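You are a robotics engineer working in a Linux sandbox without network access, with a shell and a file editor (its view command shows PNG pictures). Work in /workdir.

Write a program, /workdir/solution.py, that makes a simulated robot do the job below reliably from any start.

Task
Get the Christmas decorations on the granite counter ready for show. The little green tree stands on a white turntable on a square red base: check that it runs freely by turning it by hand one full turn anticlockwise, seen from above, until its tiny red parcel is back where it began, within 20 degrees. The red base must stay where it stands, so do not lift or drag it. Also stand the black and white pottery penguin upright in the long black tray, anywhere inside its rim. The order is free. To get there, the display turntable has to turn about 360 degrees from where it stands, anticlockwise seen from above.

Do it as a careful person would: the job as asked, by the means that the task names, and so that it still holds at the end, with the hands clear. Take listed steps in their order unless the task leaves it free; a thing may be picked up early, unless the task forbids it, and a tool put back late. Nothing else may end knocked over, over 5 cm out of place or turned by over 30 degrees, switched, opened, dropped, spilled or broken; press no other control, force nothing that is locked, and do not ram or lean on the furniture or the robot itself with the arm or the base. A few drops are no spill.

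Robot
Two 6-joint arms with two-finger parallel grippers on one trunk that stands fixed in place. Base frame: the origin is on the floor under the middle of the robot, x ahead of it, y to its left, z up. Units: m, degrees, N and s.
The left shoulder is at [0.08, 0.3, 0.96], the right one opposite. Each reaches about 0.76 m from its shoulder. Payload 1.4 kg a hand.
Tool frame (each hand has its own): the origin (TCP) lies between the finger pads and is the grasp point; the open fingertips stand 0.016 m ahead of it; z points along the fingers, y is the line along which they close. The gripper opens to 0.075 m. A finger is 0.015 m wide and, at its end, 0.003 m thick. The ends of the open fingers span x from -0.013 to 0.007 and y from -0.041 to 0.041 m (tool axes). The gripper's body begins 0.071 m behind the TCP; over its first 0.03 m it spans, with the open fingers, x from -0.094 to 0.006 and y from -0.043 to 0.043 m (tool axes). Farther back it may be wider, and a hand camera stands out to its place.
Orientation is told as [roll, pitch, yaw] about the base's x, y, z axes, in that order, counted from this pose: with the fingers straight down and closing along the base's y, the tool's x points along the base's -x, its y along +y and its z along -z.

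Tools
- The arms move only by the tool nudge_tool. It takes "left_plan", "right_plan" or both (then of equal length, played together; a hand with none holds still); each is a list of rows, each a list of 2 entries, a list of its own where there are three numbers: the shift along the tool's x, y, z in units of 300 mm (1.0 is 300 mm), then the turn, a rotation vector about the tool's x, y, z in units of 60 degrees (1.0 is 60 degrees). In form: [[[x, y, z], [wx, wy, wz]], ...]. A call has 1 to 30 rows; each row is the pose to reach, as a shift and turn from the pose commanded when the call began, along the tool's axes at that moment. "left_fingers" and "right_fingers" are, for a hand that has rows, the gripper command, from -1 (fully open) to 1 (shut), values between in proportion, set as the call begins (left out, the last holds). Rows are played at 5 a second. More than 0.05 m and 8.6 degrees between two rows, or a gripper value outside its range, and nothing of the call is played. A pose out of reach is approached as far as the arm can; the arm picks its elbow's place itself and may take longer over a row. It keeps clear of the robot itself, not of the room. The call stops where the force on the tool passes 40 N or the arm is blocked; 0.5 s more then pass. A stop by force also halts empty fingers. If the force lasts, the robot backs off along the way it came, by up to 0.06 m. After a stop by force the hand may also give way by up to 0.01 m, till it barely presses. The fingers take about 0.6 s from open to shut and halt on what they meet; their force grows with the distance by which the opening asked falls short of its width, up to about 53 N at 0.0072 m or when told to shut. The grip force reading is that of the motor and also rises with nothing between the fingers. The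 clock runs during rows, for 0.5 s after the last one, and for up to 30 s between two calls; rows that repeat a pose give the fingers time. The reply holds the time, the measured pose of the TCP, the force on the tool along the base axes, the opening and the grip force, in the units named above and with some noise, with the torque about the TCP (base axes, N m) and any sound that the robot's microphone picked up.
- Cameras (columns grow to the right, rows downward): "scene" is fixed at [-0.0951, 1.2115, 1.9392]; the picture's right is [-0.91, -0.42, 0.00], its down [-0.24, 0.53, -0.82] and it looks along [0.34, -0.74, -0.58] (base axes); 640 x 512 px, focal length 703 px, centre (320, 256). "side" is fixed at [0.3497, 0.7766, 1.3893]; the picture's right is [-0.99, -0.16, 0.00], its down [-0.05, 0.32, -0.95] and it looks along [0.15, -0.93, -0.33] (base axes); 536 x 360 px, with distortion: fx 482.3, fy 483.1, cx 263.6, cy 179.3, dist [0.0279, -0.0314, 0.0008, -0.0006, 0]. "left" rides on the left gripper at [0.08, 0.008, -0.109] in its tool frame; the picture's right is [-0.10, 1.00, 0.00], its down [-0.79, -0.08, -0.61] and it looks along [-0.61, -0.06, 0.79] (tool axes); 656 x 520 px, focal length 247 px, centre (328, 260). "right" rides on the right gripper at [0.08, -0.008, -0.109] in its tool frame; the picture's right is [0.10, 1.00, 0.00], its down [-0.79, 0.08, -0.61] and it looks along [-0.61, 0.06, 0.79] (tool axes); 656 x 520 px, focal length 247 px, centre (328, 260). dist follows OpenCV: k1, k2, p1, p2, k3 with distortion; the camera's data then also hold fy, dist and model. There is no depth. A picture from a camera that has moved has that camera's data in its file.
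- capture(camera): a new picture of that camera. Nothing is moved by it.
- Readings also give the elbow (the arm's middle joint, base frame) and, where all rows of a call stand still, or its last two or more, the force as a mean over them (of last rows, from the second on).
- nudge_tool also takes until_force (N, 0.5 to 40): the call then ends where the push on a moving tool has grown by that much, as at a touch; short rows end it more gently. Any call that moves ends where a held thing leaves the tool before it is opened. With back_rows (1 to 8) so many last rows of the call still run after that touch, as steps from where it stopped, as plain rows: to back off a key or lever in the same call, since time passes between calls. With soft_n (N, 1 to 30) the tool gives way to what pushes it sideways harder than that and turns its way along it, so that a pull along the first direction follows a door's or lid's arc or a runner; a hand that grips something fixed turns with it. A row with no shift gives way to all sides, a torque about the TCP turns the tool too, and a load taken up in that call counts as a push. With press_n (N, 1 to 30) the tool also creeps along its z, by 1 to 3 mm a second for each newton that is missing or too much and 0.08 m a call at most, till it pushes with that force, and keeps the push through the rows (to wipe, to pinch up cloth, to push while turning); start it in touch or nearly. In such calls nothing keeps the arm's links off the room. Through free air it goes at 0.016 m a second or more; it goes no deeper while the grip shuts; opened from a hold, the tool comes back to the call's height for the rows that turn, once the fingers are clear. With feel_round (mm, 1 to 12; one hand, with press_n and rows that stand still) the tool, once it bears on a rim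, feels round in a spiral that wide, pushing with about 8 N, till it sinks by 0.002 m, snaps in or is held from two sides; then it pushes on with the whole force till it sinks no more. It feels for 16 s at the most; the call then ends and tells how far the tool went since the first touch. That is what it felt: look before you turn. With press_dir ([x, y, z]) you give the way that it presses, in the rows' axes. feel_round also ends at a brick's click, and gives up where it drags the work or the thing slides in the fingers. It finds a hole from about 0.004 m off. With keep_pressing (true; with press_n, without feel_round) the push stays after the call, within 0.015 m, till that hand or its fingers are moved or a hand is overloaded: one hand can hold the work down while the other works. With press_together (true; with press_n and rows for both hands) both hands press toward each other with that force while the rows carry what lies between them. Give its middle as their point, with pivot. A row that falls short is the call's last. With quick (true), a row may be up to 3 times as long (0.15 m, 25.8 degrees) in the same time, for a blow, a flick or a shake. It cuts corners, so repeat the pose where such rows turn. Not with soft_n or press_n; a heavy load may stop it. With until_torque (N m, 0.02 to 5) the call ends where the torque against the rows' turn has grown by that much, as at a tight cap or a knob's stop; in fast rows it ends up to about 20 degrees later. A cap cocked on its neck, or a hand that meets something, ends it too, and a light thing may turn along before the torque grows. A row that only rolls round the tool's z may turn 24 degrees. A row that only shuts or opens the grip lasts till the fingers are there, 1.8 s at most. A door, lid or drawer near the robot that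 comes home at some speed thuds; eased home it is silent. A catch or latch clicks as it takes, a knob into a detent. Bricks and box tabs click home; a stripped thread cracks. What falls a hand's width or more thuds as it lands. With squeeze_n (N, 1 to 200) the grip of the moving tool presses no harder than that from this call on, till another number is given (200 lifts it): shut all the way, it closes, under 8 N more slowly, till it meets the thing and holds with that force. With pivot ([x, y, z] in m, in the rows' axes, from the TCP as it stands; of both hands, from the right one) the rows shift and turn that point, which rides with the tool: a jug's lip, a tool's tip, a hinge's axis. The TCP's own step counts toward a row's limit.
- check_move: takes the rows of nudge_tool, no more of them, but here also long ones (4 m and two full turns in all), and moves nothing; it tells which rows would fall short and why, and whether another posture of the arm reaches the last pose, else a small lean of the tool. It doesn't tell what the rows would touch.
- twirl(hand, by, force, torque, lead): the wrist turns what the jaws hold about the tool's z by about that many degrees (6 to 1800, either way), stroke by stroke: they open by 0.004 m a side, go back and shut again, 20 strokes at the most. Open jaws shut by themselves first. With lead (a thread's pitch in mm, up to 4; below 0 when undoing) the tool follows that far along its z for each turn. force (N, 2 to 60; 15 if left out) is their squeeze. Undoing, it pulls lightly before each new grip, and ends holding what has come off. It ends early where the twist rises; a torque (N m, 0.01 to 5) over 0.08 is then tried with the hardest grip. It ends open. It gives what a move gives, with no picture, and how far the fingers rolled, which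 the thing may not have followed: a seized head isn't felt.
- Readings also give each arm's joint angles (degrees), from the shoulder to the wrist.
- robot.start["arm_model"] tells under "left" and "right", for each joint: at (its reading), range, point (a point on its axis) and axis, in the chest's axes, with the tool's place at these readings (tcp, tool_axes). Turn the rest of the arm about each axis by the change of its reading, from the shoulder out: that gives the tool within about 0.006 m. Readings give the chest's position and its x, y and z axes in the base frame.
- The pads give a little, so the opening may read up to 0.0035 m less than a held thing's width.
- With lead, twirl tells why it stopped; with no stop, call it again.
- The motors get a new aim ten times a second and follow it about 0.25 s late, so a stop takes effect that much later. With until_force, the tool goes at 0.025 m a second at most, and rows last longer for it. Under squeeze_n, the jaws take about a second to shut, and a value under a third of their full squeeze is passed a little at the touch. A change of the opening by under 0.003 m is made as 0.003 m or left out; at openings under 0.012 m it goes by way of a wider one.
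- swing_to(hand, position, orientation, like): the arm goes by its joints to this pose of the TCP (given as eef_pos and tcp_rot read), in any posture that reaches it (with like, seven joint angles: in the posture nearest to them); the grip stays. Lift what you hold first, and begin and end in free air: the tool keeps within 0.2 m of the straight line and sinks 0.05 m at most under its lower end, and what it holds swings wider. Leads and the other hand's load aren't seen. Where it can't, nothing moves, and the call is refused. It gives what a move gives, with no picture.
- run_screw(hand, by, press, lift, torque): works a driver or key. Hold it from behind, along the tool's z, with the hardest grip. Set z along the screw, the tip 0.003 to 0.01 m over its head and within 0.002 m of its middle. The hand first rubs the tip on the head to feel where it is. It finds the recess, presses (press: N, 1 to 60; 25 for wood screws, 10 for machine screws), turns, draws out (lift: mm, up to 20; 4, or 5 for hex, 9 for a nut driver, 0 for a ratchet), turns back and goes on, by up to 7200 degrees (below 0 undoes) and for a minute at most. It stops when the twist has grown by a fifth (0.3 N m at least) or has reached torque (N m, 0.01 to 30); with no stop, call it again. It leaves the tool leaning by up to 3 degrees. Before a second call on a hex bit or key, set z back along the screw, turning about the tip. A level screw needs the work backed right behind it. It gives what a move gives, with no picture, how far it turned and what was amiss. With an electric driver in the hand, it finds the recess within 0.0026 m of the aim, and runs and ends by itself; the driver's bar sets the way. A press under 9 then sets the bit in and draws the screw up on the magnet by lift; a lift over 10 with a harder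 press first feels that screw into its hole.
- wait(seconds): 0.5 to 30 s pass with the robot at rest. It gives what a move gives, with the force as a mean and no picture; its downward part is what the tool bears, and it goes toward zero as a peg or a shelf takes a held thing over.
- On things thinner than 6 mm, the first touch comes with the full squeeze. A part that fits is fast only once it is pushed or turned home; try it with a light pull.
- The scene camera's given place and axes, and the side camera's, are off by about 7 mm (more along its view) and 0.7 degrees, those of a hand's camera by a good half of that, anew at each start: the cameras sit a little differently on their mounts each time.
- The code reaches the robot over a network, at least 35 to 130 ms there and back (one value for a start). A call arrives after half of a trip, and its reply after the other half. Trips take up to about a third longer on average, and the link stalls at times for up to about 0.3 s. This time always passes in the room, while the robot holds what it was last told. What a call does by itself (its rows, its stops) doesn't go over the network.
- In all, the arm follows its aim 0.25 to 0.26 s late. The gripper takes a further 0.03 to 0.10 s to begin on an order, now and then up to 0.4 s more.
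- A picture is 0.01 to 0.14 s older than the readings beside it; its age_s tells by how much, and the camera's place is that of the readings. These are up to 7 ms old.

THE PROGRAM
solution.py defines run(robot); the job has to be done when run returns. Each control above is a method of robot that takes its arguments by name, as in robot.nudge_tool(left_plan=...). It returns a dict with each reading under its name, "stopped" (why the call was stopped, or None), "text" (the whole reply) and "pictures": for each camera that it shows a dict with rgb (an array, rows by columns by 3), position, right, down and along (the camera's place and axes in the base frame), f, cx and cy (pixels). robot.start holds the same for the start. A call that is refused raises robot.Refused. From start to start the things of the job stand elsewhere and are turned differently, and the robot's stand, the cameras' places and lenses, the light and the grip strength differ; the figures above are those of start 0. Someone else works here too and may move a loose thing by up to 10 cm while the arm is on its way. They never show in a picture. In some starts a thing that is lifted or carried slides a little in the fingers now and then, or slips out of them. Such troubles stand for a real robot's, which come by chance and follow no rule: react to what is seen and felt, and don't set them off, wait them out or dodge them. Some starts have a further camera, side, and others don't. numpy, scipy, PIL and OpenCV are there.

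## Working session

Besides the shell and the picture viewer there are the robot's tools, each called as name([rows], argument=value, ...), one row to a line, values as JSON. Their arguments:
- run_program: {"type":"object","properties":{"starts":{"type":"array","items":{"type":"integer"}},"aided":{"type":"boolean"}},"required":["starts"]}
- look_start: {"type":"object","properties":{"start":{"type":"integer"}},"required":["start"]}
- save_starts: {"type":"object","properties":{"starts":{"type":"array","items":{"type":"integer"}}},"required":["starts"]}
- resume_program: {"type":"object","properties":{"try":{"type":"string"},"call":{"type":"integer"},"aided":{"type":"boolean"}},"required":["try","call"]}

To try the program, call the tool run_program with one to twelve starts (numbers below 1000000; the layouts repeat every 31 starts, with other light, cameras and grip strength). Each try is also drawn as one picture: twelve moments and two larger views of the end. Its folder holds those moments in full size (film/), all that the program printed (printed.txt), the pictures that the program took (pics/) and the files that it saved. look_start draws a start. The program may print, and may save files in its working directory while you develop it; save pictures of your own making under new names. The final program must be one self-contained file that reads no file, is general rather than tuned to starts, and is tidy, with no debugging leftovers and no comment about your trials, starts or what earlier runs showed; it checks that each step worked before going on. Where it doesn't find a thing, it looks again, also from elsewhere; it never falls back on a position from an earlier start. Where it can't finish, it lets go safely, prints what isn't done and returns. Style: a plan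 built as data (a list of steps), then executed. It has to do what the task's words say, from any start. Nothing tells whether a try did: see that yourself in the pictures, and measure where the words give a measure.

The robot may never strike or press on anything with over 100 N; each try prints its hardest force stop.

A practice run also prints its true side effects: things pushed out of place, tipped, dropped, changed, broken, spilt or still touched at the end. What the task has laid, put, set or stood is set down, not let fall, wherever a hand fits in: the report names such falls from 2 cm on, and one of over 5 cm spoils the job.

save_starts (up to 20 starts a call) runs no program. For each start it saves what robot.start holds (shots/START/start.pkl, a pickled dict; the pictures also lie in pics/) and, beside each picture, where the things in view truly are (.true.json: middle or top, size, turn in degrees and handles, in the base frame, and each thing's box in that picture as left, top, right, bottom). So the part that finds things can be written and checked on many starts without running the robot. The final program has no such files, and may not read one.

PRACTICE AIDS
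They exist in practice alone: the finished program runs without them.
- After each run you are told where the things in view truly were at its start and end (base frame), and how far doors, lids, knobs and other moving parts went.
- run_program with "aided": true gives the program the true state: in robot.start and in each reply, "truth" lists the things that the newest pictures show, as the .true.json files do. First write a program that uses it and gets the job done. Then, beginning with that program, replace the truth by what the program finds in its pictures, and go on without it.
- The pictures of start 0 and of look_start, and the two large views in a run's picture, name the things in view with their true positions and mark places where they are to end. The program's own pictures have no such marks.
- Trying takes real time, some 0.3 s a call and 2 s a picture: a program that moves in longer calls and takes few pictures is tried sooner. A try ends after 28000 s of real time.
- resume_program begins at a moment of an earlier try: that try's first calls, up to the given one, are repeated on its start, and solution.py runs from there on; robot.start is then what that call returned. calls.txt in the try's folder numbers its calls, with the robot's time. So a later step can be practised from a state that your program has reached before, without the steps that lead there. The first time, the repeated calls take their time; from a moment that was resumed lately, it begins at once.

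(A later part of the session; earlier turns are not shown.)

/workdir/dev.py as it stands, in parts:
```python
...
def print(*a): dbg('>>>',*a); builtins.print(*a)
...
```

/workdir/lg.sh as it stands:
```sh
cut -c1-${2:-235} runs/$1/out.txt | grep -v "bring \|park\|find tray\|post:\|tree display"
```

run_program(starts=[277,278,279,280,281,282,283,284,285,286,287,288])

```text
start 277: the program ran to its end; ended at 209 s after 79 calls; force stops 0; side effects: none; picture: runs/097_start277/film.png
truly, at the start (base frame, m): display turntable middle [0.55, 0.236, 1.014], turned to 0.0 degrees (shut 0.0, open 360.0); pottery penguin middle [0.648, -0.06, 0.994], turned -120.0 degrees; black tray top [0.55, -0.078, 0.938], turned -90.0 degrees; left stocking holder middle [0.245, -0.49, 0.893], turned -90.0 degrees; turning display switch middle [0.545, 0.3, 0.958], slid to 0.0 (shut 0.0, open 0.01); turning tree display middle [0.55, 0.237, 0.959], turned -90.0 degrees; stocking loop middle [0.21, -0.491, 0.844], turned -91.0 degrees; long black tray middle [0.55, -0.078, 0.945], turned -90.0 degrees; tall cookie tin middle [0.6, 0.482, 1.048], turned -90.0 degrees; left christmas stocking middle [0.212, -0.488, 0.558], its own corners [[0.249, -0.392, 0.457], [0.196, -0.53, 0.342], [0.167, -0.602, 0.735], [0.212, -0.488, 0.821]], 20% lying open; cookie tin lid middle [0.6, 0.482, 1.155], turned -90.0 degrees; near cupboard left door middle [0.493, 0.448, 0.509], turned to 0.0 degrees (shut 0.0, open 88.0)
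truly, at the end (base frame, m): display turntable middle [0.551, 0.238, 1.014], turned to 361.9 degrees (shut 0.0, open 360.0); pottery penguin middle [0.547, -0.068, 0.998], turned -120.0 degrees; black tray top [0.55, -0.078, 0.938], turned -90.0 degrees; turning display switch middle [0.546, 0.301, 0.958], slid to 0.0 (shut 0.0, open 0.01); turning tree display middle [0.551, 0.238, 0.959], turned -90.0 degrees; long black tray middle [0.55, -0.078, 0.945], turned -90.0 degrees; left stocking holder middle [0.245, -0.49, 0.893], turned -90.0 degrees; stocking loop middle [0.21, -0.491, 0.844], turned -91.0 degrees; tall cookie tin middle [0.6, 0.482, 1.048], turned -90.0 degrees; cookie tin lid middle [0.6, 0.482, 1.155], turned -90.0 degrees
truly, parts that move: display turntable turns from 0 (shut) to 360 (open) degrees: 0 at the start, 0 to 361.9 on the way, 361.9 at the end; turning display switch slides from 0 (shut) to 10 (open) mm: 0 at the start, 0 to 0 on the way, 0 at the end; near cupboard left door turns from 0 (shut) to 88 (open) degrees: 0 at the start, 0 to 0 on the way, 0 at the end
The turntable has turned by 361 degrees, and its base has shifted by 2 mm.
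The penguin stands in the tray, 4 mm from its middle line.

start 278: the program ran to its end; ended at 215 s after 80 calls; force stops 0; side effects: none; picture: runs/097_start278/film.png
truly, at the start (base frame, m): display turntable middle [0.55, 0.232, 1.014], turned to 0.0 degrees (shut 0.0, open 360.0); pottery penguin middle [0.67, -0.129, 0.994], turned 80.0 degrees; black tray top [0.55, -0.082, 0.938], turned -90.0 degrees; left stocking holder middle [0.245, -0.49, 0.893], turned -90.0 degrees; turning display switch middle [0.545, 0.296, 0.958], slid to 0.0 (shut 0.0, open 0.01); turning tree display middle [0.55, 0.233, 0.959], turned -90.0 degrees; stocking loop middle [0.21, -0.491, 0.844], turned -91.0 degrees; long black tray middle [0.55, -0.082, 0.945], turned -90.0 degrees; tall cookie tin middle [0.6, 0.478, 1.048], turned -90.0 degrees; left christmas stocking middle [0.212, -0.488, 0.558], its own corners [[0.249, -0.392, 0.457], [0.196, -0.53, 0.342], [0.167, -0.602, 0.735], [0.212, -0.488, 0.821]], 20% lying open; cookie tin lid middle [0.6, 0.478, 1.155], turned -90.0 degrees; near cupboard left door middle [0.493, 0.448, 0.509], turned to 0.0 degrees (shut 0.0, open 88.0)
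truly, at the end (base frame, m): display turntable middle [0.551, 0.233, 1.014], turned to 361.9 degrees (shut 0.0, open 360.0); pottery penguin middle [0.552, -0.168, 0.998], turned 82.0 degrees; black tray top [0.55, -0.082, 0.938], turned -90.0 degrees; turning display switch middle [0.545, 0.296, 0.958], slid to 0.0 (shut 0.0, open 0.01); turning tree display middle [0.551, 0.233, 0.959], turned -90.0 degrees; long black tray middle [0.55, -0.082, 0.945], turned -90.0 degrees; left stocking holder middle [0.245, -0.49, 0.893], turned -90.0 degrees; stocking loop middle [0.21, -0.491, 0.844], turned -91.0 degrees; tall cookie tin middle [0.6, 0.478, 1.048], turned -90.0 degrees; cookie tin lid middle [0.6, 0.478, 1.155], turned -90.0 degrees
truly, parts that move: display turntable turns from 0 (shut) to 360 (open) degrees: 0 at the start, 0 to 361.9 on the way, 361.9 at the end; turning display switch slides from 0 (shut) to 10 (open) mm: 0 at the start, 0 to 0 on the way, 0 at the end; near cupboard left door turns from 0 (shut) to 88 (open) degrees: 0 at the start, 0 to 0 on the way, 0 at the end
The turntable has turned by 361 degrees, and its base has shifted by 1 mm.
The penguin stands in the tray, 3 mm from its middle line.

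start 279: the program ran to its end; ended at 680 s after 215 calls; force stops 0; side effects: penguin figurine tipped; penguin figurine was dropped, not set down; pottery penguin was let fall 6 cm into its place; picture: runs/097_start279/film.png
truly, at the start (base frame, m): display turntable middle [0.55, 0.167, 1.014], turned to 0.0 degrees (shut 0.0, open 360.0); pottery penguin middle [0.682, -0.059, 0.994], turned 82.0 degrees; black tray top [0.546, -0.133, 0.938], turned 88.0 degrees; turning tree display middle [0.55, 0.168, 0.959], turned -90.0 degrees; left stocking holder middle [0.245, -0.59, 0.893], turned -90.0 degrees; long black tray middle [0.546, -0.133, 0.945], turned 88.0 degrees; stocking loop middle [0.21, -0.591, 0.844], turned -91.0 degrees; tall cookie tin middle [0.6, 0.413, 1.048], turned -90.0 degrees; cookie tin lid middle [0.6, 0.413, 1.155], turned -90.0 degrees; near cupboard left door middle [0.493, 0.348, 0.509], turned to 0.0 degrees (shut 0.0, open 88.0); left christmas stocking middle [0.212, -0.588, 0.558], its own corners [[0.249, -0.492, 0.457], [0.196, -0.63, 0.342], [0.167, -0.702, 0.735], [0.212, -0.588, 0.821]], 20% lying open; near cupboard right door middle [0.493, -0.17, 0.509], turned to 0.0 degrees (shut 0.0, open 88.0)
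truly, at the end (base frame, m): display turntable middle [0.551, 0.167, 1.014], turned to 360.6 degrees (shut 0.0, open 360.0); pottery penguin middle [0.659, -0.007, 0.963], turned 67.0 degrees; black tray top [0.536, -0.132, 0.938], turned 90.0 degrees; turning display switch middle [0.545, 0.231, 0.958], slid to 0.0 (shut 0.0, open 0.01); long black tray middle [0.536, -0.132, 0.945], turned 90.0 degrees; turning tree display middle [0.55, 0.168, 0.959], turned -90.0 degrees; tall cookie tin middle [0.6, 0.413, 1.048], turned -90.0 degrees; cookie tin lid middle [0.6, 0.413, 1.155], turned -90.0 degrees; left stocking holder middle [0.245, -0.59, 0.893], turned -90.0 degrees; stocking loop middle [0.21, -0.591, 0.844], turned -91.0 degrees
truly, parts that move: display turntable turns from 0 (shut) to 360 (open) degrees: 0 at the start, 0 to 360.7 on the way, 360.6 at the end; near cupboard left door turns from 0 (shut) to 88 (open) degrees: 0 at the start, 0 to 0 on the way, 0 at the end; near cupboard right door turns from 0 (shut) to 88 (open) degrees: 0 at the start, 0 to 0 on the way, 0 at the end; turning display switch slides from 0 (shut) to 10 (open) mm: 0 at the start, 0 to 0 on the way, 0 at the end
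The turntable has turned by 360 degrees, and its base has shifted by 2 mm.
Approach: the penguin is no longer where it stood.
Lift: the right arm fell short (stopped in row 15 (right hand): the held thing left the tool; the commanded pose is now the measured one).
Check landing: can't find the penguin and the tray.
Approach: the penguin is no longer where it stood.
Survey: can't find the penguin standing within reach.
Survey: can't find the penguin standing within reach.
Survey: can't find the penguin standing within reach.
Survey: can't find the penguin standing within reach.
Survey: can't find the penguin standing within reach.
Not done: stand the penguin in the tray.

start 280: the program ran to its end; ended at 208 s after 77 calls; force stops 0; side effects: none; picture: runs/097_start280/film.png
truly, at the start (base frame, m): display turntable middle [0.55, 0.269, 1.014], turned to 0.0 degrees (shut 0.0, open 360.0); pottery penguin middle [0.648, -0.027, 0.994], turned -120.0 degrees; black tray top [0.55, -0.045, 0.938], turned -90.0 degrees; left stocking holder middle [0.245, -0.49, 0.893], turned -90.0 degrees; turning display switch middle [0.545, 0.333, 0.958], slid to 0.0 (shut 0.0, open 0.01); turning tree display middle [0.55, 0.27, 0.959], turned -90.0 degrees; stocking loop middle [0.21, -0.491, 0.844], turned -91.0 degrees; long black tray middle [0.55, -0.045, 0.945], turned -90.0 degrees; tall cookie tin middle [0.6, 0.515, 1.048], turned -90.0 degrees; left christmas stocking middle [0.212, -0.488, 0.558], its own corners [[0.249, -0.392, 0.457], [0.196, -0.53, 0.342], [0.167, -0.602, 0.735], [0.212, -0.488, 0.821]], 20% lying open; near cupboard left door middle [0.493, 0.448, 0.509], turned to 0.0 degrees (shut 0.0, open 88.0)
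truly, at the end (base frame, m): display turntable middle [0.551, 0.27, 1.014], turned to 363.8 degrees (shut 0.0, open 360.0); pottery penguin middle [0.553, -0.02, 0.998], turned -119.0 degrees; black tray top [0.55, -0.045, 0.938], turned -90.0 degrees; turning tree display middle [0.55, 0.271, 0.959], turned -90.0 degrees; turning display switch middle [0.545, 0.334, 0.958], slid to 0.0 (shut 0.0, open 0.01); left stocking holder middle [0.245, -0.49, 0.893], turned -90.0 degrees; long black tray middle [0.55, -0.045, 0.945], turned -90.0 degrees; stocking loop middle [0.21, -0.491, 0.844], turned -91.0 degrees; tall cookie tin middle [0.6, 0.515, 1.048], turned -90.0 degrees; cookie tin lid middle [0.6, 0.515, 1.155], turned -90.0 degrees
truly, parts that move: display turntable turns from 0 (shut) to 360 (open) degrees: 0 at the start, 0 to 363.8 on the way, 363.8 at the end; turning display switch slides from 0 (shut) to 10 (open) mm: 0 at the start, 0 to 0 on the way, 0 at the end; near cupboard left door turns from 0 (shut) to 88 (open) degrees: 0 at the start, 0 to 0 on the way, 0 at the end
The turntable has turned by 363 degrees, and its base has shifted by 1 mm.
The penguin stands in the tray, 2 mm from its middle line.

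start 281: the program ran to its end; ended at 308 s after 109 calls; force stops 0; side effects: none; picture: runs/097_start281/film.png
truly, at the start (base frame, m): display turntable middle [0.55, 0.202, 1.014], turned to 0.0 degrees (shut 0.0, open 360.0); pottery penguin middle [0.675, -0.042, 0.994], turned -90.0 degrees; black tray top [0.55, -0.112, 0.938], turned -90.0 degrees; left stocking holder middle [0.245, -0.54, 0.893], turned -90.0 degrees; turning display switch middle [0.545, 0.266, 0.958], slid to 0.0 (shut 0.0, open 0.01); stocking loop middle [0.21, -0.541, 0.844], turned -91.0 degrees; turning tree display middle [0.55, 0.203, 0.959], turned -90.0 degrees; long black tray middle [0.55, -0.112, 0.945], turned -90.0 degrees; large pine cone middle [0.395, -0.585, 1.011], turned -90.0 degrees; tall cookie tin middle [0.6, 0.448, 1.048], turned -90.0 degrees; left christmas stocking middle [0.212, -0.538, 0.558], its own corners [[0.249, -0.442, 0.457], [0.196, -0.58, 0.342], [0.167, -0.652, 0.735], [0.212, -0.538, 0.821]], 20% lying open; cookie tin lid middle [0.6, 0.448, 1.155], turned -90.0 degrees; near cupboard left door middle [0.493, 0.398, 0.509], turned to 0.0 degrees (shut 0.0, open 88.0)
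truly, at the end (base frame, m): display turntable middle [0.551, 0.203, 1.014], turned to 362.6 degrees (shut 0.0, open 360.0); pottery penguin middle [0.547, -0.046, 0.998], turned -84.0 degrees; black tray top [0.55, -0.112, 0.938], turned -90.0 degrees; turning display switch middle [0.545, 0.266, 0.958], slid to 0.0 (shut 0.0, open 0.01); turning tree display middle [0.55, 0.203, 0.959], turned -90.0 degrees; long black tray middle [0.55, -0.112, 0.945], turned -90.0 degrees; tall cookie tin middle [0.6, 0.448, 1.048], turned -90.0 degrees; left stocking holder middle [0.245, -0.54, 0.893], turned -90.0 degrees; cookie tin lid middle [0.6, 0.448, 1.155], turned -90.0 degrees; stocking loop middle [0.21, -0.541, 0.844], turned -91.0 degrees; large pine cone middle [0.395, -0.585, 1.011], turned -90.0 degrees
truly, parts that move: display turntable turns from 0 (shut) to 360 (open) degrees: 0 at the start, 0 to 362.6 on the way, 362.6 at the end; turning display switch slides from 0 (shut) to 10 (open) mm: 0 at the start, 0 to 0 on the way, 0 at the end; near cupboard left door turns from 0 (shut) to 88 (open) degrees: 0 at the start, 0 to 0 on the way, 0 at the end
The turntable has turned by 362 degrees, and its base has shifted by 2 mm.
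Lift: the right arm fell short (stopped in row 10 (right hand): the held thing left the tool; the commanded pose is now the measured one).
Check landing: the penguin is not well inside the rim.
The penguin stands in the tray, 2 mm from its middle line.

start 282: the program ran to its end; ended at 343 s after 110 calls; force stops 0; side effects: none; picture: runs/097_start282/film.png
truly, at the start (base frame, m): display turntable middle [0.55, 0.301, 1.014], turned to 0.0 degrees (shut 0.0, open 360.0); pottery penguin middle [0.669, 0.001, 0.994], turned -107.0 degrees; black tray top [0.55, -0.013, 0.938], turned -90.0 degrees; left stocking holder middle [0.245, -0.54, 0.893], turned -90.0 degrees; turning tree display middle [0.55, 0.302, 0.959], turned -90.0 degrees; turning display switch middle [0.545, 0.365, 0.958], slid to 0.0 (shut 0.0, open 0.01); stocking loop middle [0.21, -0.541, 0.844], turned -91.0 degrees; long black tray middle [0.55, -0.013, 0.945], turned -90.0 degrees; left christmas stocking middle [0.212, -0.538, 0.558], its own corners [[0.249, -0.442, 0.457], [0.196, -0.58, 0.342], [0.167, -0.652, 0.735], [0.212, -0.538, 0.821]], 20% lying open; tall cookie tin middle [0.6, 0.547, 1.048], turned -90.0 degrees; near cupboard left door middle [0.493, 0.398, 0.509], turned to 0.0 degrees (shut 0.0, open 88.0)
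truly, at the end (base frame, m): display turntable middle [0.551, 0.302, 1.014], turned to 364.1 degrees (shut 0.0, open 360.0); pottery penguin middle [0.55, -0.084, 0.998], turned -109.0 degrees; black tray top [0.55, -0.013, 0.938], turned -90.0 degrees; turning tree display middle [0.55, 0.302, 0.959], turned -90.0 degrees; turning display switch middle [0.545, 0.365, 0.958], slid to 0.0 (shut 0.0, open 0.01); long black tray middle [0.55, -0.013, 0.945], turned -90.0 degrees; left stocking holder middle [0.245, -0.54, 0.893], turned -90.0 degrees; stocking loop middle [0.21, -0.541, 0.844], turned -91.0 degrees; tall cookie tin middle [0.6, 0.547, 1.048], turned -90.0 degrees; cookie tin lid middle [0.6, 0.547, 1.155], turned -90.0 degrees
truly, parts that move: display turntable turns from 0 (shut) to 360 (open) degrees: 0 at the start, 0 to 364.1 on the way, 364.1 at the end; turning display switch slides from 0 (shut) to 10 (open) mm: 0 at the start, 0 to 0 on the way, 0 at the end; near cupboard left door turns from 0 (shut) to 88 (open) degrees: 0 at the start, 0 to 0 on the way, 0 at the end
The turntable has turned by 364 degrees, and its base has shifted by 2 mm.
Lift: the right arm fell short (stopped in row 9 (right hand): the held thing left the tool; the commanded pose is now the measured one).
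Check landing: the penguin is not well inside the rim.
Approach: the penguin is no longer where it stood.
The penguin stands in the tray, 3 mm from its middle line.

start 283: the program ran to its end; ended at 244 s after 89 calls; force stops 0; side effects: none; picture: runs/097_start283/film.png
truly, at the start (base frame, m): display turntable middle [0.55, 0.285, 1.014], turned to 0.0 degrees (shut 0.0, open 360.0); pottery penguin middle [0.675, 0.027, 0.994], turned 74.0 degrees; black tray top [0.55, -0.029, 0.938], turned -90.0 degrees; left stocking holder middle [0.245, -0.49, 0.893], turned -90.0 degrees; turning tree display middle [0.55, 0.286, 0.959], turned -90.0 degrees; turning display switch middle [0.545, 0.349, 0.958], slid to 0.0 (shut 0.0, open 0.01); stocking loop middle [0.21, -0.491, 0.844], turned -91.0 degrees; long black tray middle [0.55, -0.029, 0.945], turned -90.0 degrees; left christmas stocking middle [0.212, -0.488, 0.558], its own corners [[0.249, -0.392, 0.457], [0.196, -0.53, 0.342], [0.167, -0.602, 0.735], [0.212, -0.488, 0.821]], 20% lying open; tall cookie tin middle [0.6, 0.53, 1.048], turned -90.0 degrees; near cupboard left door middle [0.493, 0.448, 0.509], turned to 0.0 degrees (shut 0.0, open 88.0)
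truly, at the end (base frame, m): display turntable middle [0.55, 0.285, 1.014], turned to 361.1 degrees (shut 0.0, open 360.0); pottery penguin middle [0.553, 0.068, 0.998], turned 75.0 degrees; black tray top [0.55, -0.029, 0.938], turned -90.0 degrees; turning tree display middle [0.55, 0.286, 0.959], turned -90.0 degrees; turning display switch middle [0.545, 0.349, 0.958], slid to 0.0 (shut 0.0, open 0.01); left stocking holder middle [0.245, -0.49, 0.893], turned -90.0 degrees; long black tray middle [0.55, -0.029, 0.945], turned -90.0 degrees; stocking loop middle [0.21, -0.491, 0.844], turned -91.0 degrees; tall cookie tin middle [0.6, 0.53, 1.048], turned -90.0 degrees; cookie tin lid middle [0.6, 0.53, 1.155], turned -90.0 degrees
truly, parts that move: display turntable turns from 0 (shut) to 360 (open) degrees: 0 at the start, -3.5 to 361.1 on the way, 361.1 at the end; turning display switch slides from 0 (shut) to 10 (open) mm: 0 at the start, 0 to 0 on the way, 0 at the end; near cupboard left door turns from 0 (shut) to 88 (open) degrees: 0 at the start, 0 to 0 on the way, 0 at the end
The turntable has turned by 361 degrees, and its base has shifted by 2 mm.
The penguin stands in the tray, 2 mm from its middle line.

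start 284: the program ran to its end; ended at 226 s after 81 calls; force stops 0; side effects: none; picture: runs/097_start284/film.png
truly, at the start (base frame, m): display turntable middle [0.55, 0.257, 1.014], turned to 0.0 degrees (shut 0.0, open 360.0); pottery penguin middle [0.683, -0.006, 0.994], turned -171.0 degrees; black tray top [0.55, -0.057, 0.938], turned -90.0 degrees; turning display switch middle [0.545, 0.321, 0.958], slid to 0.0 (shut 0.0, open 0.01); turning tree display middle [0.55, 0.258, 0.959], turned -90.0 degrees; long black tray middle [0.55, -0.057, 0.945], turned -90.0 degrees; large pine cone middle [0.395, -0.535, 1.011], turned -90.0 degrees; tall cookie tin middle [0.6, 0.503, 1.048], turned -90.0 degrees; left christmas stocking middle [0.212, -0.488, 0.558], its own corners [[0.249, -0.392, 0.457], [0.196, -0.53, 0.342], [0.167, -0.602, 0.735], [0.212, -0.488, 0.821]], 20% lying open; near cupboard left door middle [0.493, 0.448, 0.509], turned to 0.0 degrees (shut 0.0, open 88.0)
truly, at the end (base frame, m): display turntable middle [0.551, 0.259, 1.014], turned to 363.3 degrees (shut 0.0, open 360.0); pottery penguin middle [0.545, 0.053, 0.998], turned -171.0 degrees; black tray top [0.55, -0.057, 0.938], turned -90.0 degrees; turning tree display middle [0.551, 0.259, 0.959], turned -90.0 degrees; turning display switch middle [0.546, 0.322, 0.958], slid to 0.0 (shut 0.0, open 0.01); long black tray middle [0.55, -0.057, 0.945], turned -90.0 degrees; large pine cone middle [0.395, -0.535, 1.011], turned -90.0 degrees; tall cookie tin middle [0.6, 0.503, 1.048], turned -90.0 degrees; cookie tin lid middle [0.6, 0.503, 1.155], turned -90.0 degrees
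truly, parts that move: display turntable turns from 0 (shut) to 360 (open) degrees: 0 at the start, 0 to 363.3 on the way, 363.3 at the end; turning display switch slides from 0 (shut) to 10 (open) mm: 0 at the start, 0 to 0 on the way, 0 at the end; near cupboard left door turns from 0 (shut) to 88 (open) degrees: 0 at the start, 0 to 0 on the way, 0 at the end
The turntable has turned by 362 degrees, and its base has shifted by 1 mm.
The penguin stands in the tray, 7 mm from its middle line.

start 285: the program ran to its end; ended at 239 s after 86 calls; force stops 0; side effects: none; picture: runs/097_start285/film.png
truly, at the start (base frame, m): display turntable middle [0.55, 0.267, 1.014], turned to 0.0 degrees (shut 0.0, open 360.0); pottery penguin middle [0.678, 0.005, 0.994], turned -160.0 degrees; black tray top [0.55, -0.047, 0.938], turned -90.0 degrees; left stocking holder middle [0.245, -0.49, 0.893], turned -90.0 degrees; turning display switch middle [0.545, 0.331, 0.958], slid to 0.0 (shut 0.0, open 0.01); turning tree display middle [0.55, 0.268, 0.959], turned -90.0 degrees; stocking loop middle [0.21, -0.491, 0.844], turned -91.0 degrees; long black tray middle [0.55, -0.047, 0.945], turned -90.0 degrees; tall cookie tin middle [0.6, 0.512, 1.048], turned -90.0 degrees; left christmas stocking middle [0.212, -0.488, 0.558], its own corners [[0.249, -0.392, 0.457], [0.196, -0.53, 0.342], [0.167, -0.602, 0.735], [0.212, -0.488, 0.821]], 20% lying open
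truly, at the end (base frame, m): display turntable middle [0.551, 0.269, 1.014], turned to 364.5 degrees (shut 0.0, open 360.0); pottery penguin middle [0.549, 0.067, 0.998], turned -160.0 degrees; black tray top [0.55, -0.047, 0.938], turned -90.0 degrees; turning tree display middle [0.55, 0.27, 0.959], turned -90.0 degrees; turning display switch middle [0.545, 0.333, 0.958], slid to 0.0 (shut 0.0, open 0.01); left stocking holder middle [0.245, -0.49, 0.893], turned -90.0 degrees; long black tray middle [0.55, -0.047, 0.945], turned -90.0 degrees; stocking loop middle [0.21, -0.491, 0.844], turned -91.0 degrees; tall cookie tin middle [0.6, 0.512, 1.048], turned -90.0 degrees; cookie tin lid middle [0.6, 0.512, 1.155], turned -90.0 degrees
truly, parts that move: display turntable turns from 0 (shut) to 360 (open) degrees: 0 at the start, 0 to 364.5 on the way, 364.5 at the end; turning display switch slides from 0 (shut) to 10 (open) mm: 0 at the start, 0 to 0 on the way, 0 at the end
The turntable has turned by 364 degrees, and its base has shifted by 1 mm.
The penguin stands in the tray, 3 mm from its middle line.

start 286: the program ran to its end; ended at 319 s after 107 calls; force stops 0; side effects: none; picture: runs/097_start286/film.png
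truly, at the start (base frame, m): display turntable middle [0.6, 0.079, 1.014], turned to 0.0 degrees (shut 0.0, open 360.0); pottery penguin middle [0.727, -0.164, 0.994], turned -98.0 degrees; black tray top [0.6, -0.235, 0.938], turned -90.0 degrees; long black tray middle [0.6, -0.235, 0.945], turned -90.0 degrees; turning display switch middle [0.595, 0.143, 0.958], slid to 0.0 (shut 0.0, open 0.01); tall cookie tin middle [0.65, 0.325, 1.048], turned -90.0 degrees; turning tree display middle [0.6, 0.08, 0.959], turned -90.0 degrees; left stocking holder middle [0.295, -0.64, 0.893], turned -90.0 degrees; stocking loop middle [0.26, -0.641, 0.844], turned -91.0 degrees; cookie tin lid middle [0.65, 0.325, 1.155], turned -90.0 degrees; near cupboard left door middle [0.543, 0.298, 0.509], turned to 0.0 degrees (shut 0.0, open 88.0); near cupboard right door middle [0.543, -0.22, 0.509], turned to 0.0 degrees (shut 0.0, open 88.0)
truly, at the end (base frame, m): display turntable middle [0.601, 0.079, 1.014], turned to 359.1 degrees (shut 0.0, open 360.0); pottery penguin middle [0.609, -0.123, 0.998], turned 126.0 degrees; black tray top [0.6, -0.235, 0.938], turned -90.0 degrees; long black tray middle [0.6, -0.235, 0.945], turned -90.0 degrees; turning display switch middle [0.596, 0.143, 0.958], slid to 0.0 (shut 0.0, open 0.01); tall cookie tin middle [0.65, 0.325, 1.048], turned -90.0 degrees; turning tree display middle [0.601, 0.08, 0.959], turned -90.0 degrees; cookie tin lid middle [0.65, 0.325, 1.155], turned -90.0 degrees; left stocking holder middle [0.295, -0.64, 0.893], turned -90.0 degrees
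truly, parts that move: display turntable turns from 0 (shut) to 360 (open) degrees: 0 at the start, 0 to 359.2 on the way, 359.1 at the end; turning display switch slides from 0 (shut) to 10 (open) mm: 0 at the start, 0 to 0 on the way, 0 at the end; near cupboard left door turns from 0 (shut) to 88 (open) degrees: 0 at the start, 0 to 0 on the way, 0 at the end; near cupboard right door turns from 0 (shut) to 88 (open) degrees: 0 at the start, 0 to 0 on the way, 0 at the end
The turntable has turned by 359 degrees, and its base has shifted by 1 mm.
Lift: the right arm fell short (stopped in row 14 (right hand): the held thing left the tool; the commanded pose is now the measured one).
Check landing: the penguin is not well inside the rim.
The penguin stands in the tray, 3 mm from its middle line.

start 287: the program ran to its end; ended at 216 s after 82 calls; force stops 0; side effects: none; picture: runs/097_start287/film.png
truly, at the start (base frame, m): display turntable middle [0.55, 0.24, 1.014], turned to 0.0 degrees (shut 0.0, open 360.0); pottery penguin middle [0.686, -0.092, 0.994], turned 51.0 degrees; black tray top [0.545, -0.044, 0.938], turned -92.0 degrees; turning display switch middle [0.545, 0.304, 0.958], slid to 0.0 (shut 0.0, open 0.01); turning tree display middle [0.55, 0.241, 0.959], turned -90.0 degrees; left stocking holder middle [0.245, -0.59, 0.893], turned -90.0 degrees; stocking loop middle [0.21, -0.591, 0.844], turned -91.0 degrees; long black tray middle [0.545, -0.044, 0.945], turned -92.0 degrees; large pine cone middle [0.395, -0.635, 1.011], turned -90.0 degrees; tall cookie tin middle [0.6, 0.486, 1.048], turned -90.0 degrees; near cupboard left door middle [0.493, 0.348, 0.509], turned to 0.0 degrees (shut 0.0, open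 88.0); left christmas stocking middle [0.212, -0.588, 0.558], its own corners [[0.249, -0.492, 0.457], [0.196, -0.63, 0.342], [0.167, -0.702, 0.735], [0.212, -0.588, 0.821]], 20% lying open; near cupboard right door middle [0.493, -0.17, 0.509], turned to 0.0 degrees (shut 0.0, open 88.0); cookie tin lid middle [0.6, 0.486, 1.155], turned -90.0 degrees
truly, at the end (base frame, m): display turntable middle [0.551, 0.241, 1.014], turned to 363.2 degrees (shut 0.0, open 360.0); pottery penguin middle [0.549, -0.104, 0.998], turned 50.0 degrees; black tray top [0.545, -0.044, 0.938], turned -92.0 degrees; turning display switch middle [0.545, 0.304, 0.958], slid to 0.0 (shut 0.0, open 0.01); turning tree display middle [0.55, 0.241, 0.959], turned -90.0 degrees; long black tray middle [0.545, -0.044, 0.945], turned -92.0 degrees; tall cookie tin middle [0.6, 0.486, 1.048], turned -90.0 degrees; left stocking holder middle [0.245, -0.59, 0.893], turned -90.0 degrees; cookie tin lid middle [0.6, 0.486, 1.155], turned -90.0 degrees; stocking loop middle [0.21, -0.591, 0.844], turned -91.0 degrees; large pine cone middle [0.395, -0.635, 1.011], turned -90.0 degrees
truly, parts that move: display turntable turns from 0 (shut) to 360 (open) degrees: 0 at the start, 0 to 363.2 on the way, 363.2 at the end; turning display switch slides from 0 (shut) to 10 (open) mm: 0 at the start, 0 to 0 on the way, 0 at the end; near cupboard left door turns from 0 (shut) to 88 (open) degrees: 0 at the start, 0 to 0 on the way, 0 at the end; near cupboard right door turns from 0 (shut) to 88 (open) degrees: 0 at the start, 0 to 0 on the way, 0 at the end
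The turntable has turned by 362 degrees, and its base has shifted by 1 mm.
The penguin stands in the tray, 1 mm from its middle line.

start 288: the program ran to its end; ended at 208 s after 77 calls; force stops 0; side effects: none; picture: runs/097_start288/film.png
truly, at the start (base frame, m): display turntable middle [0.55, 0.152, 1.014], turned to 0.0 degrees (shut 0.0, open 360.0); pottery penguin middle [0.686, -0.08, 0.994], turned -147.0 degrees; black tray top [0.55, -0.162, 0.938], turned -90.0 degrees; turning display switch middle [0.545, 0.216, 0.958], slid to 0.0 (shut 0.0, open 0.01); long black tray middle [0.55, -0.162, 0.945], turned -90.0 degrees; turning tree display middle [0.55, 0.153, 0.959], turned -90.0 degrees; tall cookie tin middle [0.6, 0.398, 1.048], turned -90.0 degrees; cookie tin lid middle [0.6, 0.398, 1.155], turned -90.0 degrees; near cupboard right door middle [0.493, -0.27, 0.509], turned to 0.0 degrees (shut 0.0, open 88.0); near cupboard left door middle [0.493, 0.248, 0.509], turned to 0.0 degrees (shut 0.0, open 88.0)
truly, at the end (base frame, m): display turntable middle [0.55, 0.152, 1.014], turned to 362.5 degrees (shut 0.0, open 360.0); pottery penguin middle [0.546, -0.074, 0.998], turned -136.0 degrees; black tray top [0.55, -0.162, 0.938], turned -90.0 degrees; turning display switch middle [0.545, 0.216, 0.958], slid to 0.0 (shut 0.0, open 0.01); long black tray middle [0.55, -0.162, 0.945], turned -90.0 degrees; turning tree display middle [0.55, 0.153, 0.959], turned -90.0 degrees; tall cookie tin middle [0.6, 0.398, 1.048], turned -90.0 degrees; cookie tin lid middle [0.6, 0.398, 1.155], turned -90.0 degrees
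truly, parts that move: display turntable turns from 0 (shut) to 360 (open) degrees: 0 at the start, -0.1 to 362.5 on the way, 362.5 at the end; turning display switch slides from 0 (shut) to 10 (open) mm: 0 at the start, 0 to 0 on the way, 0 at the end; near cupboard right door turns from 0 (shut) to 88 (open) degrees: 0 at the start, 0 to 0 on the way, 0 at the end; near cupboard left door turns from 0 (shut) to 88 (open) degrees: 0 at the start, 0 to 0 on the way, 0 at the end
The turntable has turned by 361 degrees, and its base has shifted by 2 mm.
The penguin stands in the tray, 5 mm from its middle line.
```

```bash
cd /workdir; sh lg.sh 097_start279 190 | sed -n '/TURNED 360/,$p' | cut -c1-190 | head -90
```

```text
    TURNED 360.2 true None base None None
>>> The turntable has turned by 360 degrees, and its base has shifted by 2 mm.
#48 t=107.7 withdraw l at [0.5516 0.1674 1.0636] dip 34 az 21 lag [-1.2 -0.4  3.5] [-0.4 -0.3 -0.6] F [0.5, 0.6, -0.8] w 0.075 g 0.1 el 72.8 
#49 t=110.7 withdraw l at [0.4752 0.1389 1.1075] dip 34 az 22 lag [ 1.6 -0.9 -7.7] [ 0.5  1.  -0.3] F [1.8, 0.4, -1.2] w 0.075 g 0.1 el 72.6 
    find penguin: [ 0.7021 -0.0597  0.9353] tilt 3 q 0.86 l 0.92 yaw -94 head in tool [-149.4   49.3  321.1] | true None None None
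    GRASP right az 12 dip 22 roll 0 short 0 gaps [ 37. 115.  32.   8. 137.  48.] sides (0.0375, 0.0375) penguin [ 0.6926 -0.0631  0.9385] yaw 264 place [ 0.5541 -0.0921  0.9444] post [-0.001
    find penguin: [ 0.6989 -0.0625  0.937 ] tilt 3 q 0.93 l 0.95 yaw -95 head in tool [-108.5   23.5  320.5] | true None None None
    GRASP right az 12 dip 22 roll 0 short 0 gaps [ 37. 116.  33.   8. 136.  50.] sides (0.0375, 0.0375) penguin [ 0.6973 -0.0628  0.9376] yaw 265 place [ 0.559 -0.092  0.943] post [ 0.003 -0
#56 t=161.3 approach r at [ 0.5862 -0.0813  1.0851] dip 23 az 10 lag [-2.2 -0.3  1.4] [ 0.1  0.4 -0.1] F [-3.0, -0.9, 0.7] w 0.0749 g 0.0 el 77.8 
    find penguin: [ 0.7584 -0.0637  0.9413] tilt 2 q 0.77 l 0.81 yaw -102 head in tool [-27.2 -11.2 174.7] | true None None None
>>> Approach: the penguin is no longer where it stood.
#58 t=167.8 withdraw/let_go r at [ 0.5261 -0.0955  1.1407] dip 24 az 10 lag [ 3.6  0.2 -0.9] [-0.1 -0.   0.3] F [4.1, 1.9, 2.4] w 0.0749 g 0.0 el 79.9 
    find penguin: [ 0.7865 -0.0614  0.9388] tilt 3 q 0.94 l 0.60 yaw -96 head in tool [-206.5   28.   386.3] | true None None None
    GRASP right az -6 dip -2 roll 35 short 0.019 gaps [ 8. 41.  2.  8. 98. 60.] sides (0.024, 0.0375) penguin [ 0.793  -0.0599  0.9378] yaw 264 place [ 0.5601 -0.0354  0.9406] post [-0.093 -
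    find penguin: [ 0.8004 -0.0603  0.9382] tilt 3 q 0.91 l 0.95 yaw -99 head in tool [-168.   -28.3  384.8] | true None None None
    GRASP right az -6 dip -5 roll 35 short 0.022 gaps [ 1. 41.  3.  8. 97. 59.] sides (0.024, 0.0375) penguin [ 0.7933 -0.0616  0.9387] yaw 262 place [ 0.5514 -0.0356  0.95  ] post [-0.098 -
#65 t=218.2 approach r at [ 0.665  -0.0581  1.1129] dip 20 az -7 lag [-1.5  1.   5.3] [ 0.1 -0.3  0.5] F [-12.2, -6.6, -6.0] w 0.061 g 0.0 el 30.3 
    find penguin: [ 0.7743 -0.0679  0.939 ] tilt 3 q 0.68 l 0.78 yaw -109 head in tool [ 30.3 -11.3 125.1] | true None None None
    GRASP right az 6 dip 4 roll 0 short 0.007 gaps [  8. 120.  33.   8. 140.  44.] sides (0.024, 0.0375) penguin [ 0.7743 -0.0679  0.939 ] yaw 251 place [ 0.5293 -0.0937  0.9381] post [-0.09
#67 t=227.8 approach r at [ 0.7074 -0.0507  1.0945] dip 1 az 6 lag [-2.   0.4  9.6] [ 0.6 -0.6 -0. ] F [-3.7, -3.0, 1.4] w 0.061 g 0.0 el 57.7 
    follow penguin: [ 0.7688 -0.0632  0.9416] tilt 3 q 0.82 l 0.34 yaw -105 head in tool [ 51.5 -14.6  57.2] | true None None None
    GRASP right az 6 dip 7 roll 0 short 0.01 gaps [ 15. 121.  33.   8. 139.  45.] sides (0.024, 0.0375) penguin [ 0.7688 -0.0632  0.9416] yaw 255 place [ 0.5238 -0.089   0.9385] post [-0.098
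#69 t=231.7 approach r at [ 0.7354 -0.0455  1.0849] dip 5 az 6 lag [-2.2  1.2  8. ] [ 0.  -0.6  0.2] F [-9.9, -4.5, -2.8] w 0.061 g 0.1 el 32.2 
    follow penguin: [ 0.769  -0.0625  0.9417] tilt 3 q 0.75 l 0.46 yaw -107 head in tool [ 40.4 -16.9  31.2] | true None None None
    GRASP right az 6 dip 7 roll 0 short 0.01 gaps [ 15. 121.  33.   8. 139.  45.] sides (0.024, 0.0375) penguin [ 0.769  -0.0625  0.9417] yaw 253 place [ 0.5241 -0.0883  0.9376] post [-0.098
#71 t=235.7 reach_head r at [ 0.7532 -0.0541  1.0448] dip 5 az 6 lag [-1.8  0.5 12.2] [ 0.3 -0.6 -0. ] F [-3.1, -0.3, 1.7] w 0.061 g 0.1 el 33.8 
    follow penguin: [ 0.7651 -0.0611  0.9393] tilt 2 q 0.50 l 0.76 yaw -108 head in tool [ 4.1 -5.6  9.6] | true None None None
#73 t=239.0 grip r at [ 0.7558 -0.0552  1.0425] dip 4 az 6 lag [ 0.8 -0.6  9.9] [ 0.6 -1.3 -0.3] F [2.2, 2.0, 1.9] w 0.041 g 31.2 el 33.7 
    follow penguin: [ 0.7655 -0.0592  0.9407] tilt 3 q 0.48 l 0.81 yaw -108 head in tool [ 0.4 -0.2  9. ] | true None None None
#75 t=243.3 lift/bring_foot r at [ 0.7449 -0.0592  1.1018] dip 2 az 6 lag [  0.8   1.9 -19.9] [-1.   2.6  0. ] F [3.5, 1.6, 1.2] w 0.0351 g 0.0 el 28.6 stopped in row 15 (right hand): the he
>>> Lift: the right arm fell short (stopped in row 15 (right hand): the held thing left the tool; the commanded pose is now the measured one).
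#76 t=245.2 withdraw/let_go r at [ 0.7445 -0.0595  1.1025] dip 2 az 6 lag [-0.4 -0.3  0.7] [-0.   0.1 -0.1] F [-2.9, -1.2, -0.3] w 0.061 g 0.1 el 28.2 
#77 t=249.7 withdraw/let_go r at [ 0.6858 -0.0672  1.1548] dip 3 az 6 lag [  4.   -1.2 -10.4] [-0.6  1.1  0.2] F [7.6, 2.4, 1.5] w 0.061 g 0.1 el 53.0 
    find penguin: NONE | true None None None
    find penguin: NONE | true None None None
    find penguin: NONE | true None None None
>>> Check landing: can't find the penguin and the tray.
    find penguin: NONE | true None None None
    find penguin: NONE | true None None None
    find penguin: NONE | true None None None
    find penguin: [ 0.7385 -0.0568  0.8658] tilt 5 q 0.52 l 0.20 yaw 48 head in tool [-117.  -276.1  405.5] | true None None None
    GRASP left az -12 dip 22 roll 0 short 0 gaps [ 43.  12. 163.   8.  25. 160.] sides (0.0375, 0.029) penguin [0.5538 0.0534 0.9376] yaw 50 place [ 0.547  -0.0301  0.9424] post [ 0.143 -0.2
    find penguin: NONE | true None None None
    find penguin: [ 0.7109 -0.0395  0.8752] tilt 4 q 0.49 l 0.22 yaw -93 head in tool [-101.4 -257.8  382.9] | true None None None
    GRASP left az -12 dip 22 roll 0 short 0 gaps [ 43.  12. 162.   8.  35. 159.] sides (0.0375, 0.0375) penguin [0.5713 0.0447 0.9344] yaw 256 place [ 0.5521 -0.0308  0.9396] post [ 0.13  -0
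#102 t=340.4 approach l at [0.463  0.0707 1.0895] dip 22 az -12 lag [-1.   1.5  6.3] [-0.4 -0.7  0.2] F [-1.1, 1.8, 0.7] w 0.075 g 0.0 el 104.7 
    find penguin: NONE | true None None None
>>> Approach: the penguin is no longer where it stood.
#104 t=344.3 withdraw/let_go l at [0.4033 0.0863 1.1465] dip 22 az -12 lag [ 3.1 -0.2  1.9] [ 0.2 -0.9 -0.5] F [2.7, -1.6, 1.4] w 0.075 g 0.0 el 101.2 
    find penguin: NONE | true None None None
    find penguin: NONE | true None None None
    find penguin: NONE | true None None None
    find penguin: [ 0.7217 -0.0487  0.8701] tilt 4 q 0.57 l 0.26 yaw -94 head in tool [-111.9 -267.9  390.1] | true None None None
    GRASP right az 0 dip 22 roll 0 short 0 gaps [ 43.  13. 157.   8.  30. 159.] sides (0.0375, 0.029) penguin [0.5596 0.0484 0.9358] yaw 263 place [ 0.549  -0.0313  0.9409] post [ 0.139 -0.2
    find penguin: NONE | true None None None
    find penguin: NONE | true None None None
    find penguin: NONE | true None None None
    find penguin: NONE | true None None None
>>> Survey: can't find the penguin standing within reach.
    find penguin: NONE | true None None None
    find penguin: NONE | true None None None
    find penguin: NONE | true None None None
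    find penguin: [ 0.7353 -0.0578  0.8634] tilt 4 q 0.50 l 0.23 yaw -92 head in tool [-121.7 -275.3  406.3] | true None None None
    GRASP right az 30 dip 22 roll 0 short 0 gaps [ 40.  11. 150.   8.  23. 160.] sides (0.0375, 0.029) penguin [0.5489 0.056  0.9397] yaw 266 place [ 0.5448 -0.0266  0.9441] post [ 0.145 -0.
    find penguin: NONE | true None None None
    find penguin: NONE | true None None None
    find penguin: NONE | true None None None
    find penguin: NONE | true None None None
>>> Survey: can't find the penguin standing within reach.
    find penguin: NONE | true None None None
    find penguin: NONE | true None None None
    find penguin: NONE | true None None None
    find penguin: [ 0.7308 -0.056   0.8658] tilt 4 q 0.54 l 0.27 yaw -94 head in tool [-115.8 -275.7  399.9] | true None None None
    GRASP right az 0 dip 22 roll 0 short 0 gaps [ 43.  10. 158.   8.  24. 161.] sides (0.0375, 0.029) penguin [0.5493 0.0547 0.9397] yaw 264 place [ 0.5442 -0.0274  0.9442] post [ 0.145 -0.2
    find penguin: NONE | true None None None
    find penguin: NONE | true None None None
    find penguin: NONE | true None None None
    find penguin: NONE | true None None None
>>> Survey: can't find the penguin standing within reach.
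    find penguin: NONE | true None None None
    find penguin: NONE | true None None None
    find penguin: NONE | true None None None
    find penguin: [ 0.7298 -0.053   0.8684] tilt 3 q 0.39 l 0.16 yaw 40 head in tool [-122.2 -265.   399.7] | true None None None
    GRASP right az -6 dip 22 roll 0 short 0 gaps [43.  9. 12.  8. 13. -8.] sides (0.0375, 0.024) penguin [0.5425 0.0674 0.9408] yaw 41 place [ 0.5433 -0.0259  0.9456] post [ 0.032 -0.123  0.
    find penguin: NONE | true None None None
    find penguin: NONE | true None None None
    find penguin: NONE | true None None None
    find penguin: NONE | true None None None
>>> Survey: can't find the penguin standing within reach.
    find penguin: NONE | true None None None
```

View /workdir/runs/097_start279/film.png

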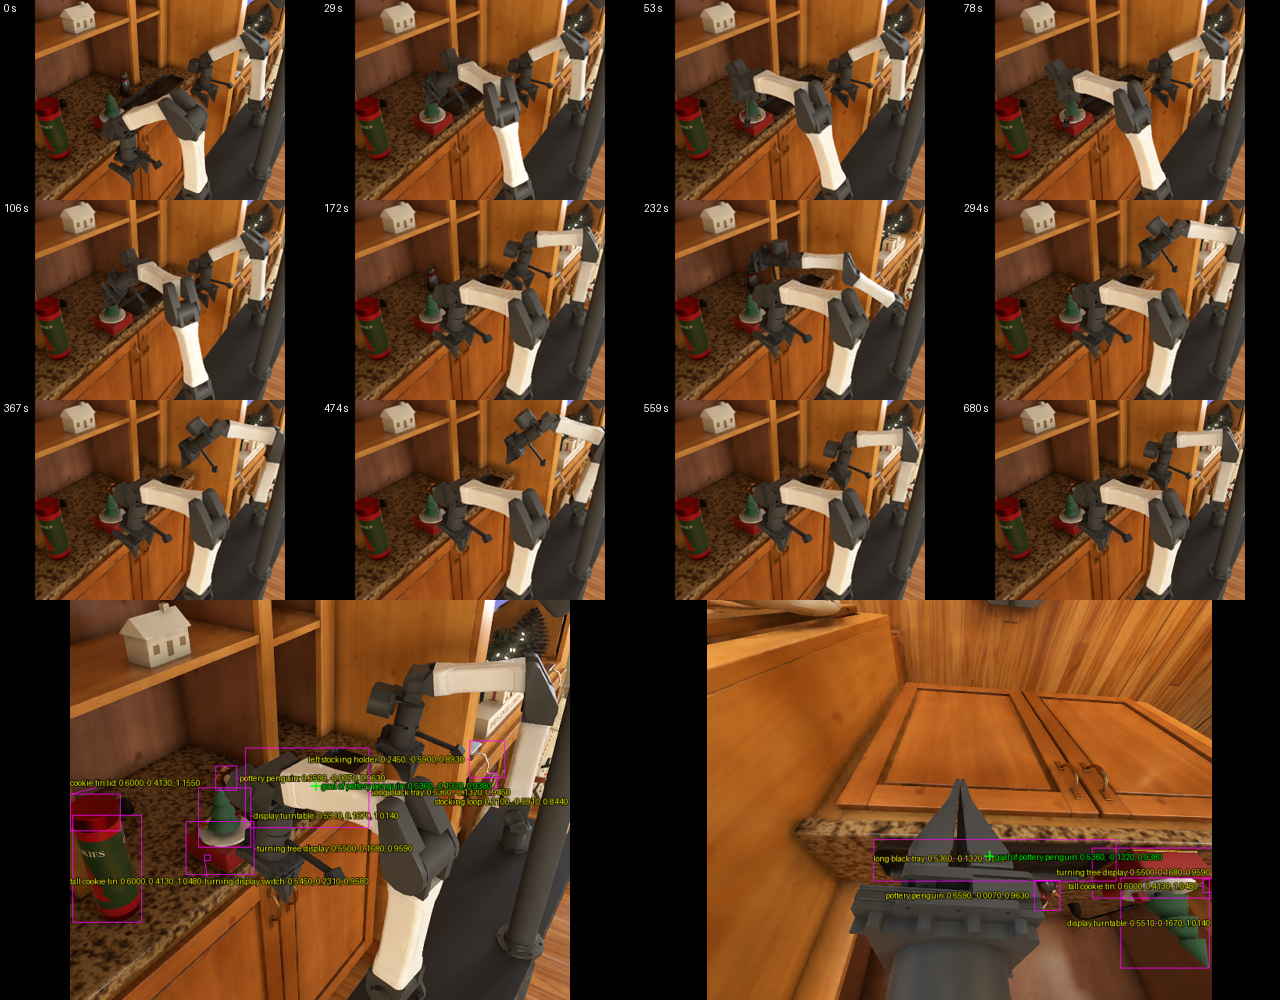

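```bash
cd /workdir; python - <<'E'
import glob,re,numpy as np
dz=[]
for f in sorted(glob.glob('runs/0[4-9]*/out.txt')):
    L=open(f).read().split('\n')
    for i,l in enumerate(L):
        m=re.match(r'\s+find penguin: \[(.*?)\] tilt \S+ q (\S+) l (\S+) yaw \S+ head in tool \[(.*?)\]',l)
        if m and np.linalg.norm(np.array(m[4].split(),float))>170:
            g=next((re.search(r'penguin \[(.*?)\]',x) for x in L[i+1:i+5] if 'GRASP' in x),None)
            if g and not any(x.startswith('#') or 'find penguin' in x for x in L[i+1:i+1+[('GRASP' in x) for x in L[i+1:i+5]].index(True)]):
                dz.append((float(m[1].split()[2])-float(g[1].split()[2]),float(m[2]),float(m[3]),f.split('/')[1]))
a=np.array([d[:3] for d in dz]); print(len(a),np.percentile(a[:,0],[0,1,2,5,50,95,99,100]).round(4))
for d in sorted(dz):
    if abs(d[0])>.014 or d[1]<.6: print(round(d[0],3),*d[1:])
E
grep -n "^#" runs/097_start279/out.txt | sed -n '/t=249/,+3p' | cut -c1-120; sed -n 76,80p runs/097_start279/calls.txt
```

```text
332 [-0.0763 -0.0719 -0.0564 -0.0472 -0.0021  0.0018  0.0074  0.0406]
-0.076 0.5 0.23 097_start279
-0.074 0.54 0.27 097_start279
-0.072 0.39 0.16 097_start279
-0.072 0.46 0.24 097_start279
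-0.072 0.52 0.2 097_start279
-0.066 0.57 0.26 097_start279
-0.059 0.49 0.22 097_start279
-0.055 0.64 0.34 086_start6
-0.054 0.66 0.42 078_start6
-0.054 0.65 0.42 076_start6
-0.054 0.63 0.46 086_start6
-0.052 0.7 0.32 087_start6
-0.052 0.65 0.34 076_start6
-0.052 0.63 0.39 086_start6
-0.05 0.6 0.43 076_start6
-0.048 0.75 0.95 091_start254
-0.048 0.71 0.96 073_start254
-0.047 0.73 0.94 077_start254
-0.043 0.33 0.35 076_start6
-0.038 0.73 0.94 073_start254
-0.035 0.75 0.88 076_start6
-0.031 0.48 0.41 086_start6
-0.021 0.51 0.16 081_start262
-0.02 0.9 0.91 082_start998
-0.019 0.99 0.78 046_start243
-0.018 0.74 1.0 081_start262
-0.018 0.84 0.84 073_start256
-0.018 0.91 0.87 081_start262
-0.017 0.97 0.66 046_start243
-0.017 0.89 0.83 082_start1018
-0.016 0.92 0.94 081_start262
-0.016 0.96 0.8 046_start243
-0.014 1.0 0.75 046_start243
0.037 0.44 0.18 048_start7
0.041 0.46 0.19 048_start7
101:#77 t=249.7 withdraw/let_go r at [ 0.6858 -0.0672  1.1548] dip 3 az 6 lag [  4.   -1.2 -10.4] [-0.6  1.1  0.2] F [7.
102:#78 t=255.2 withdraw/park_all/park r at [ 0.3121 -0.209   1.0027] dip 79 az 1 lag [2.1 1.  2.7] [ 0.1 -0.9  0.4] F [
103:#79 t=259.1 check_landing/check_tray/seek/views/bring r at [ 0.311  -0.2088  1.0015] dip 79 az 1 lag [1.  1.2 1.5] [
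104:#80 t=262.1 check_landing/check_tray/seek/views/bring r at [ 0.3799 -0.1718  1.1453] dip 42 az 12 lag [-0.1 -1.8 -4.
76 245.2 s nudge_tool
77 249.7 s nudge_tool
78 255.2 s nudge_tool
79 259.1 s nudge_tool
80 262.1 s nudge_tool
```

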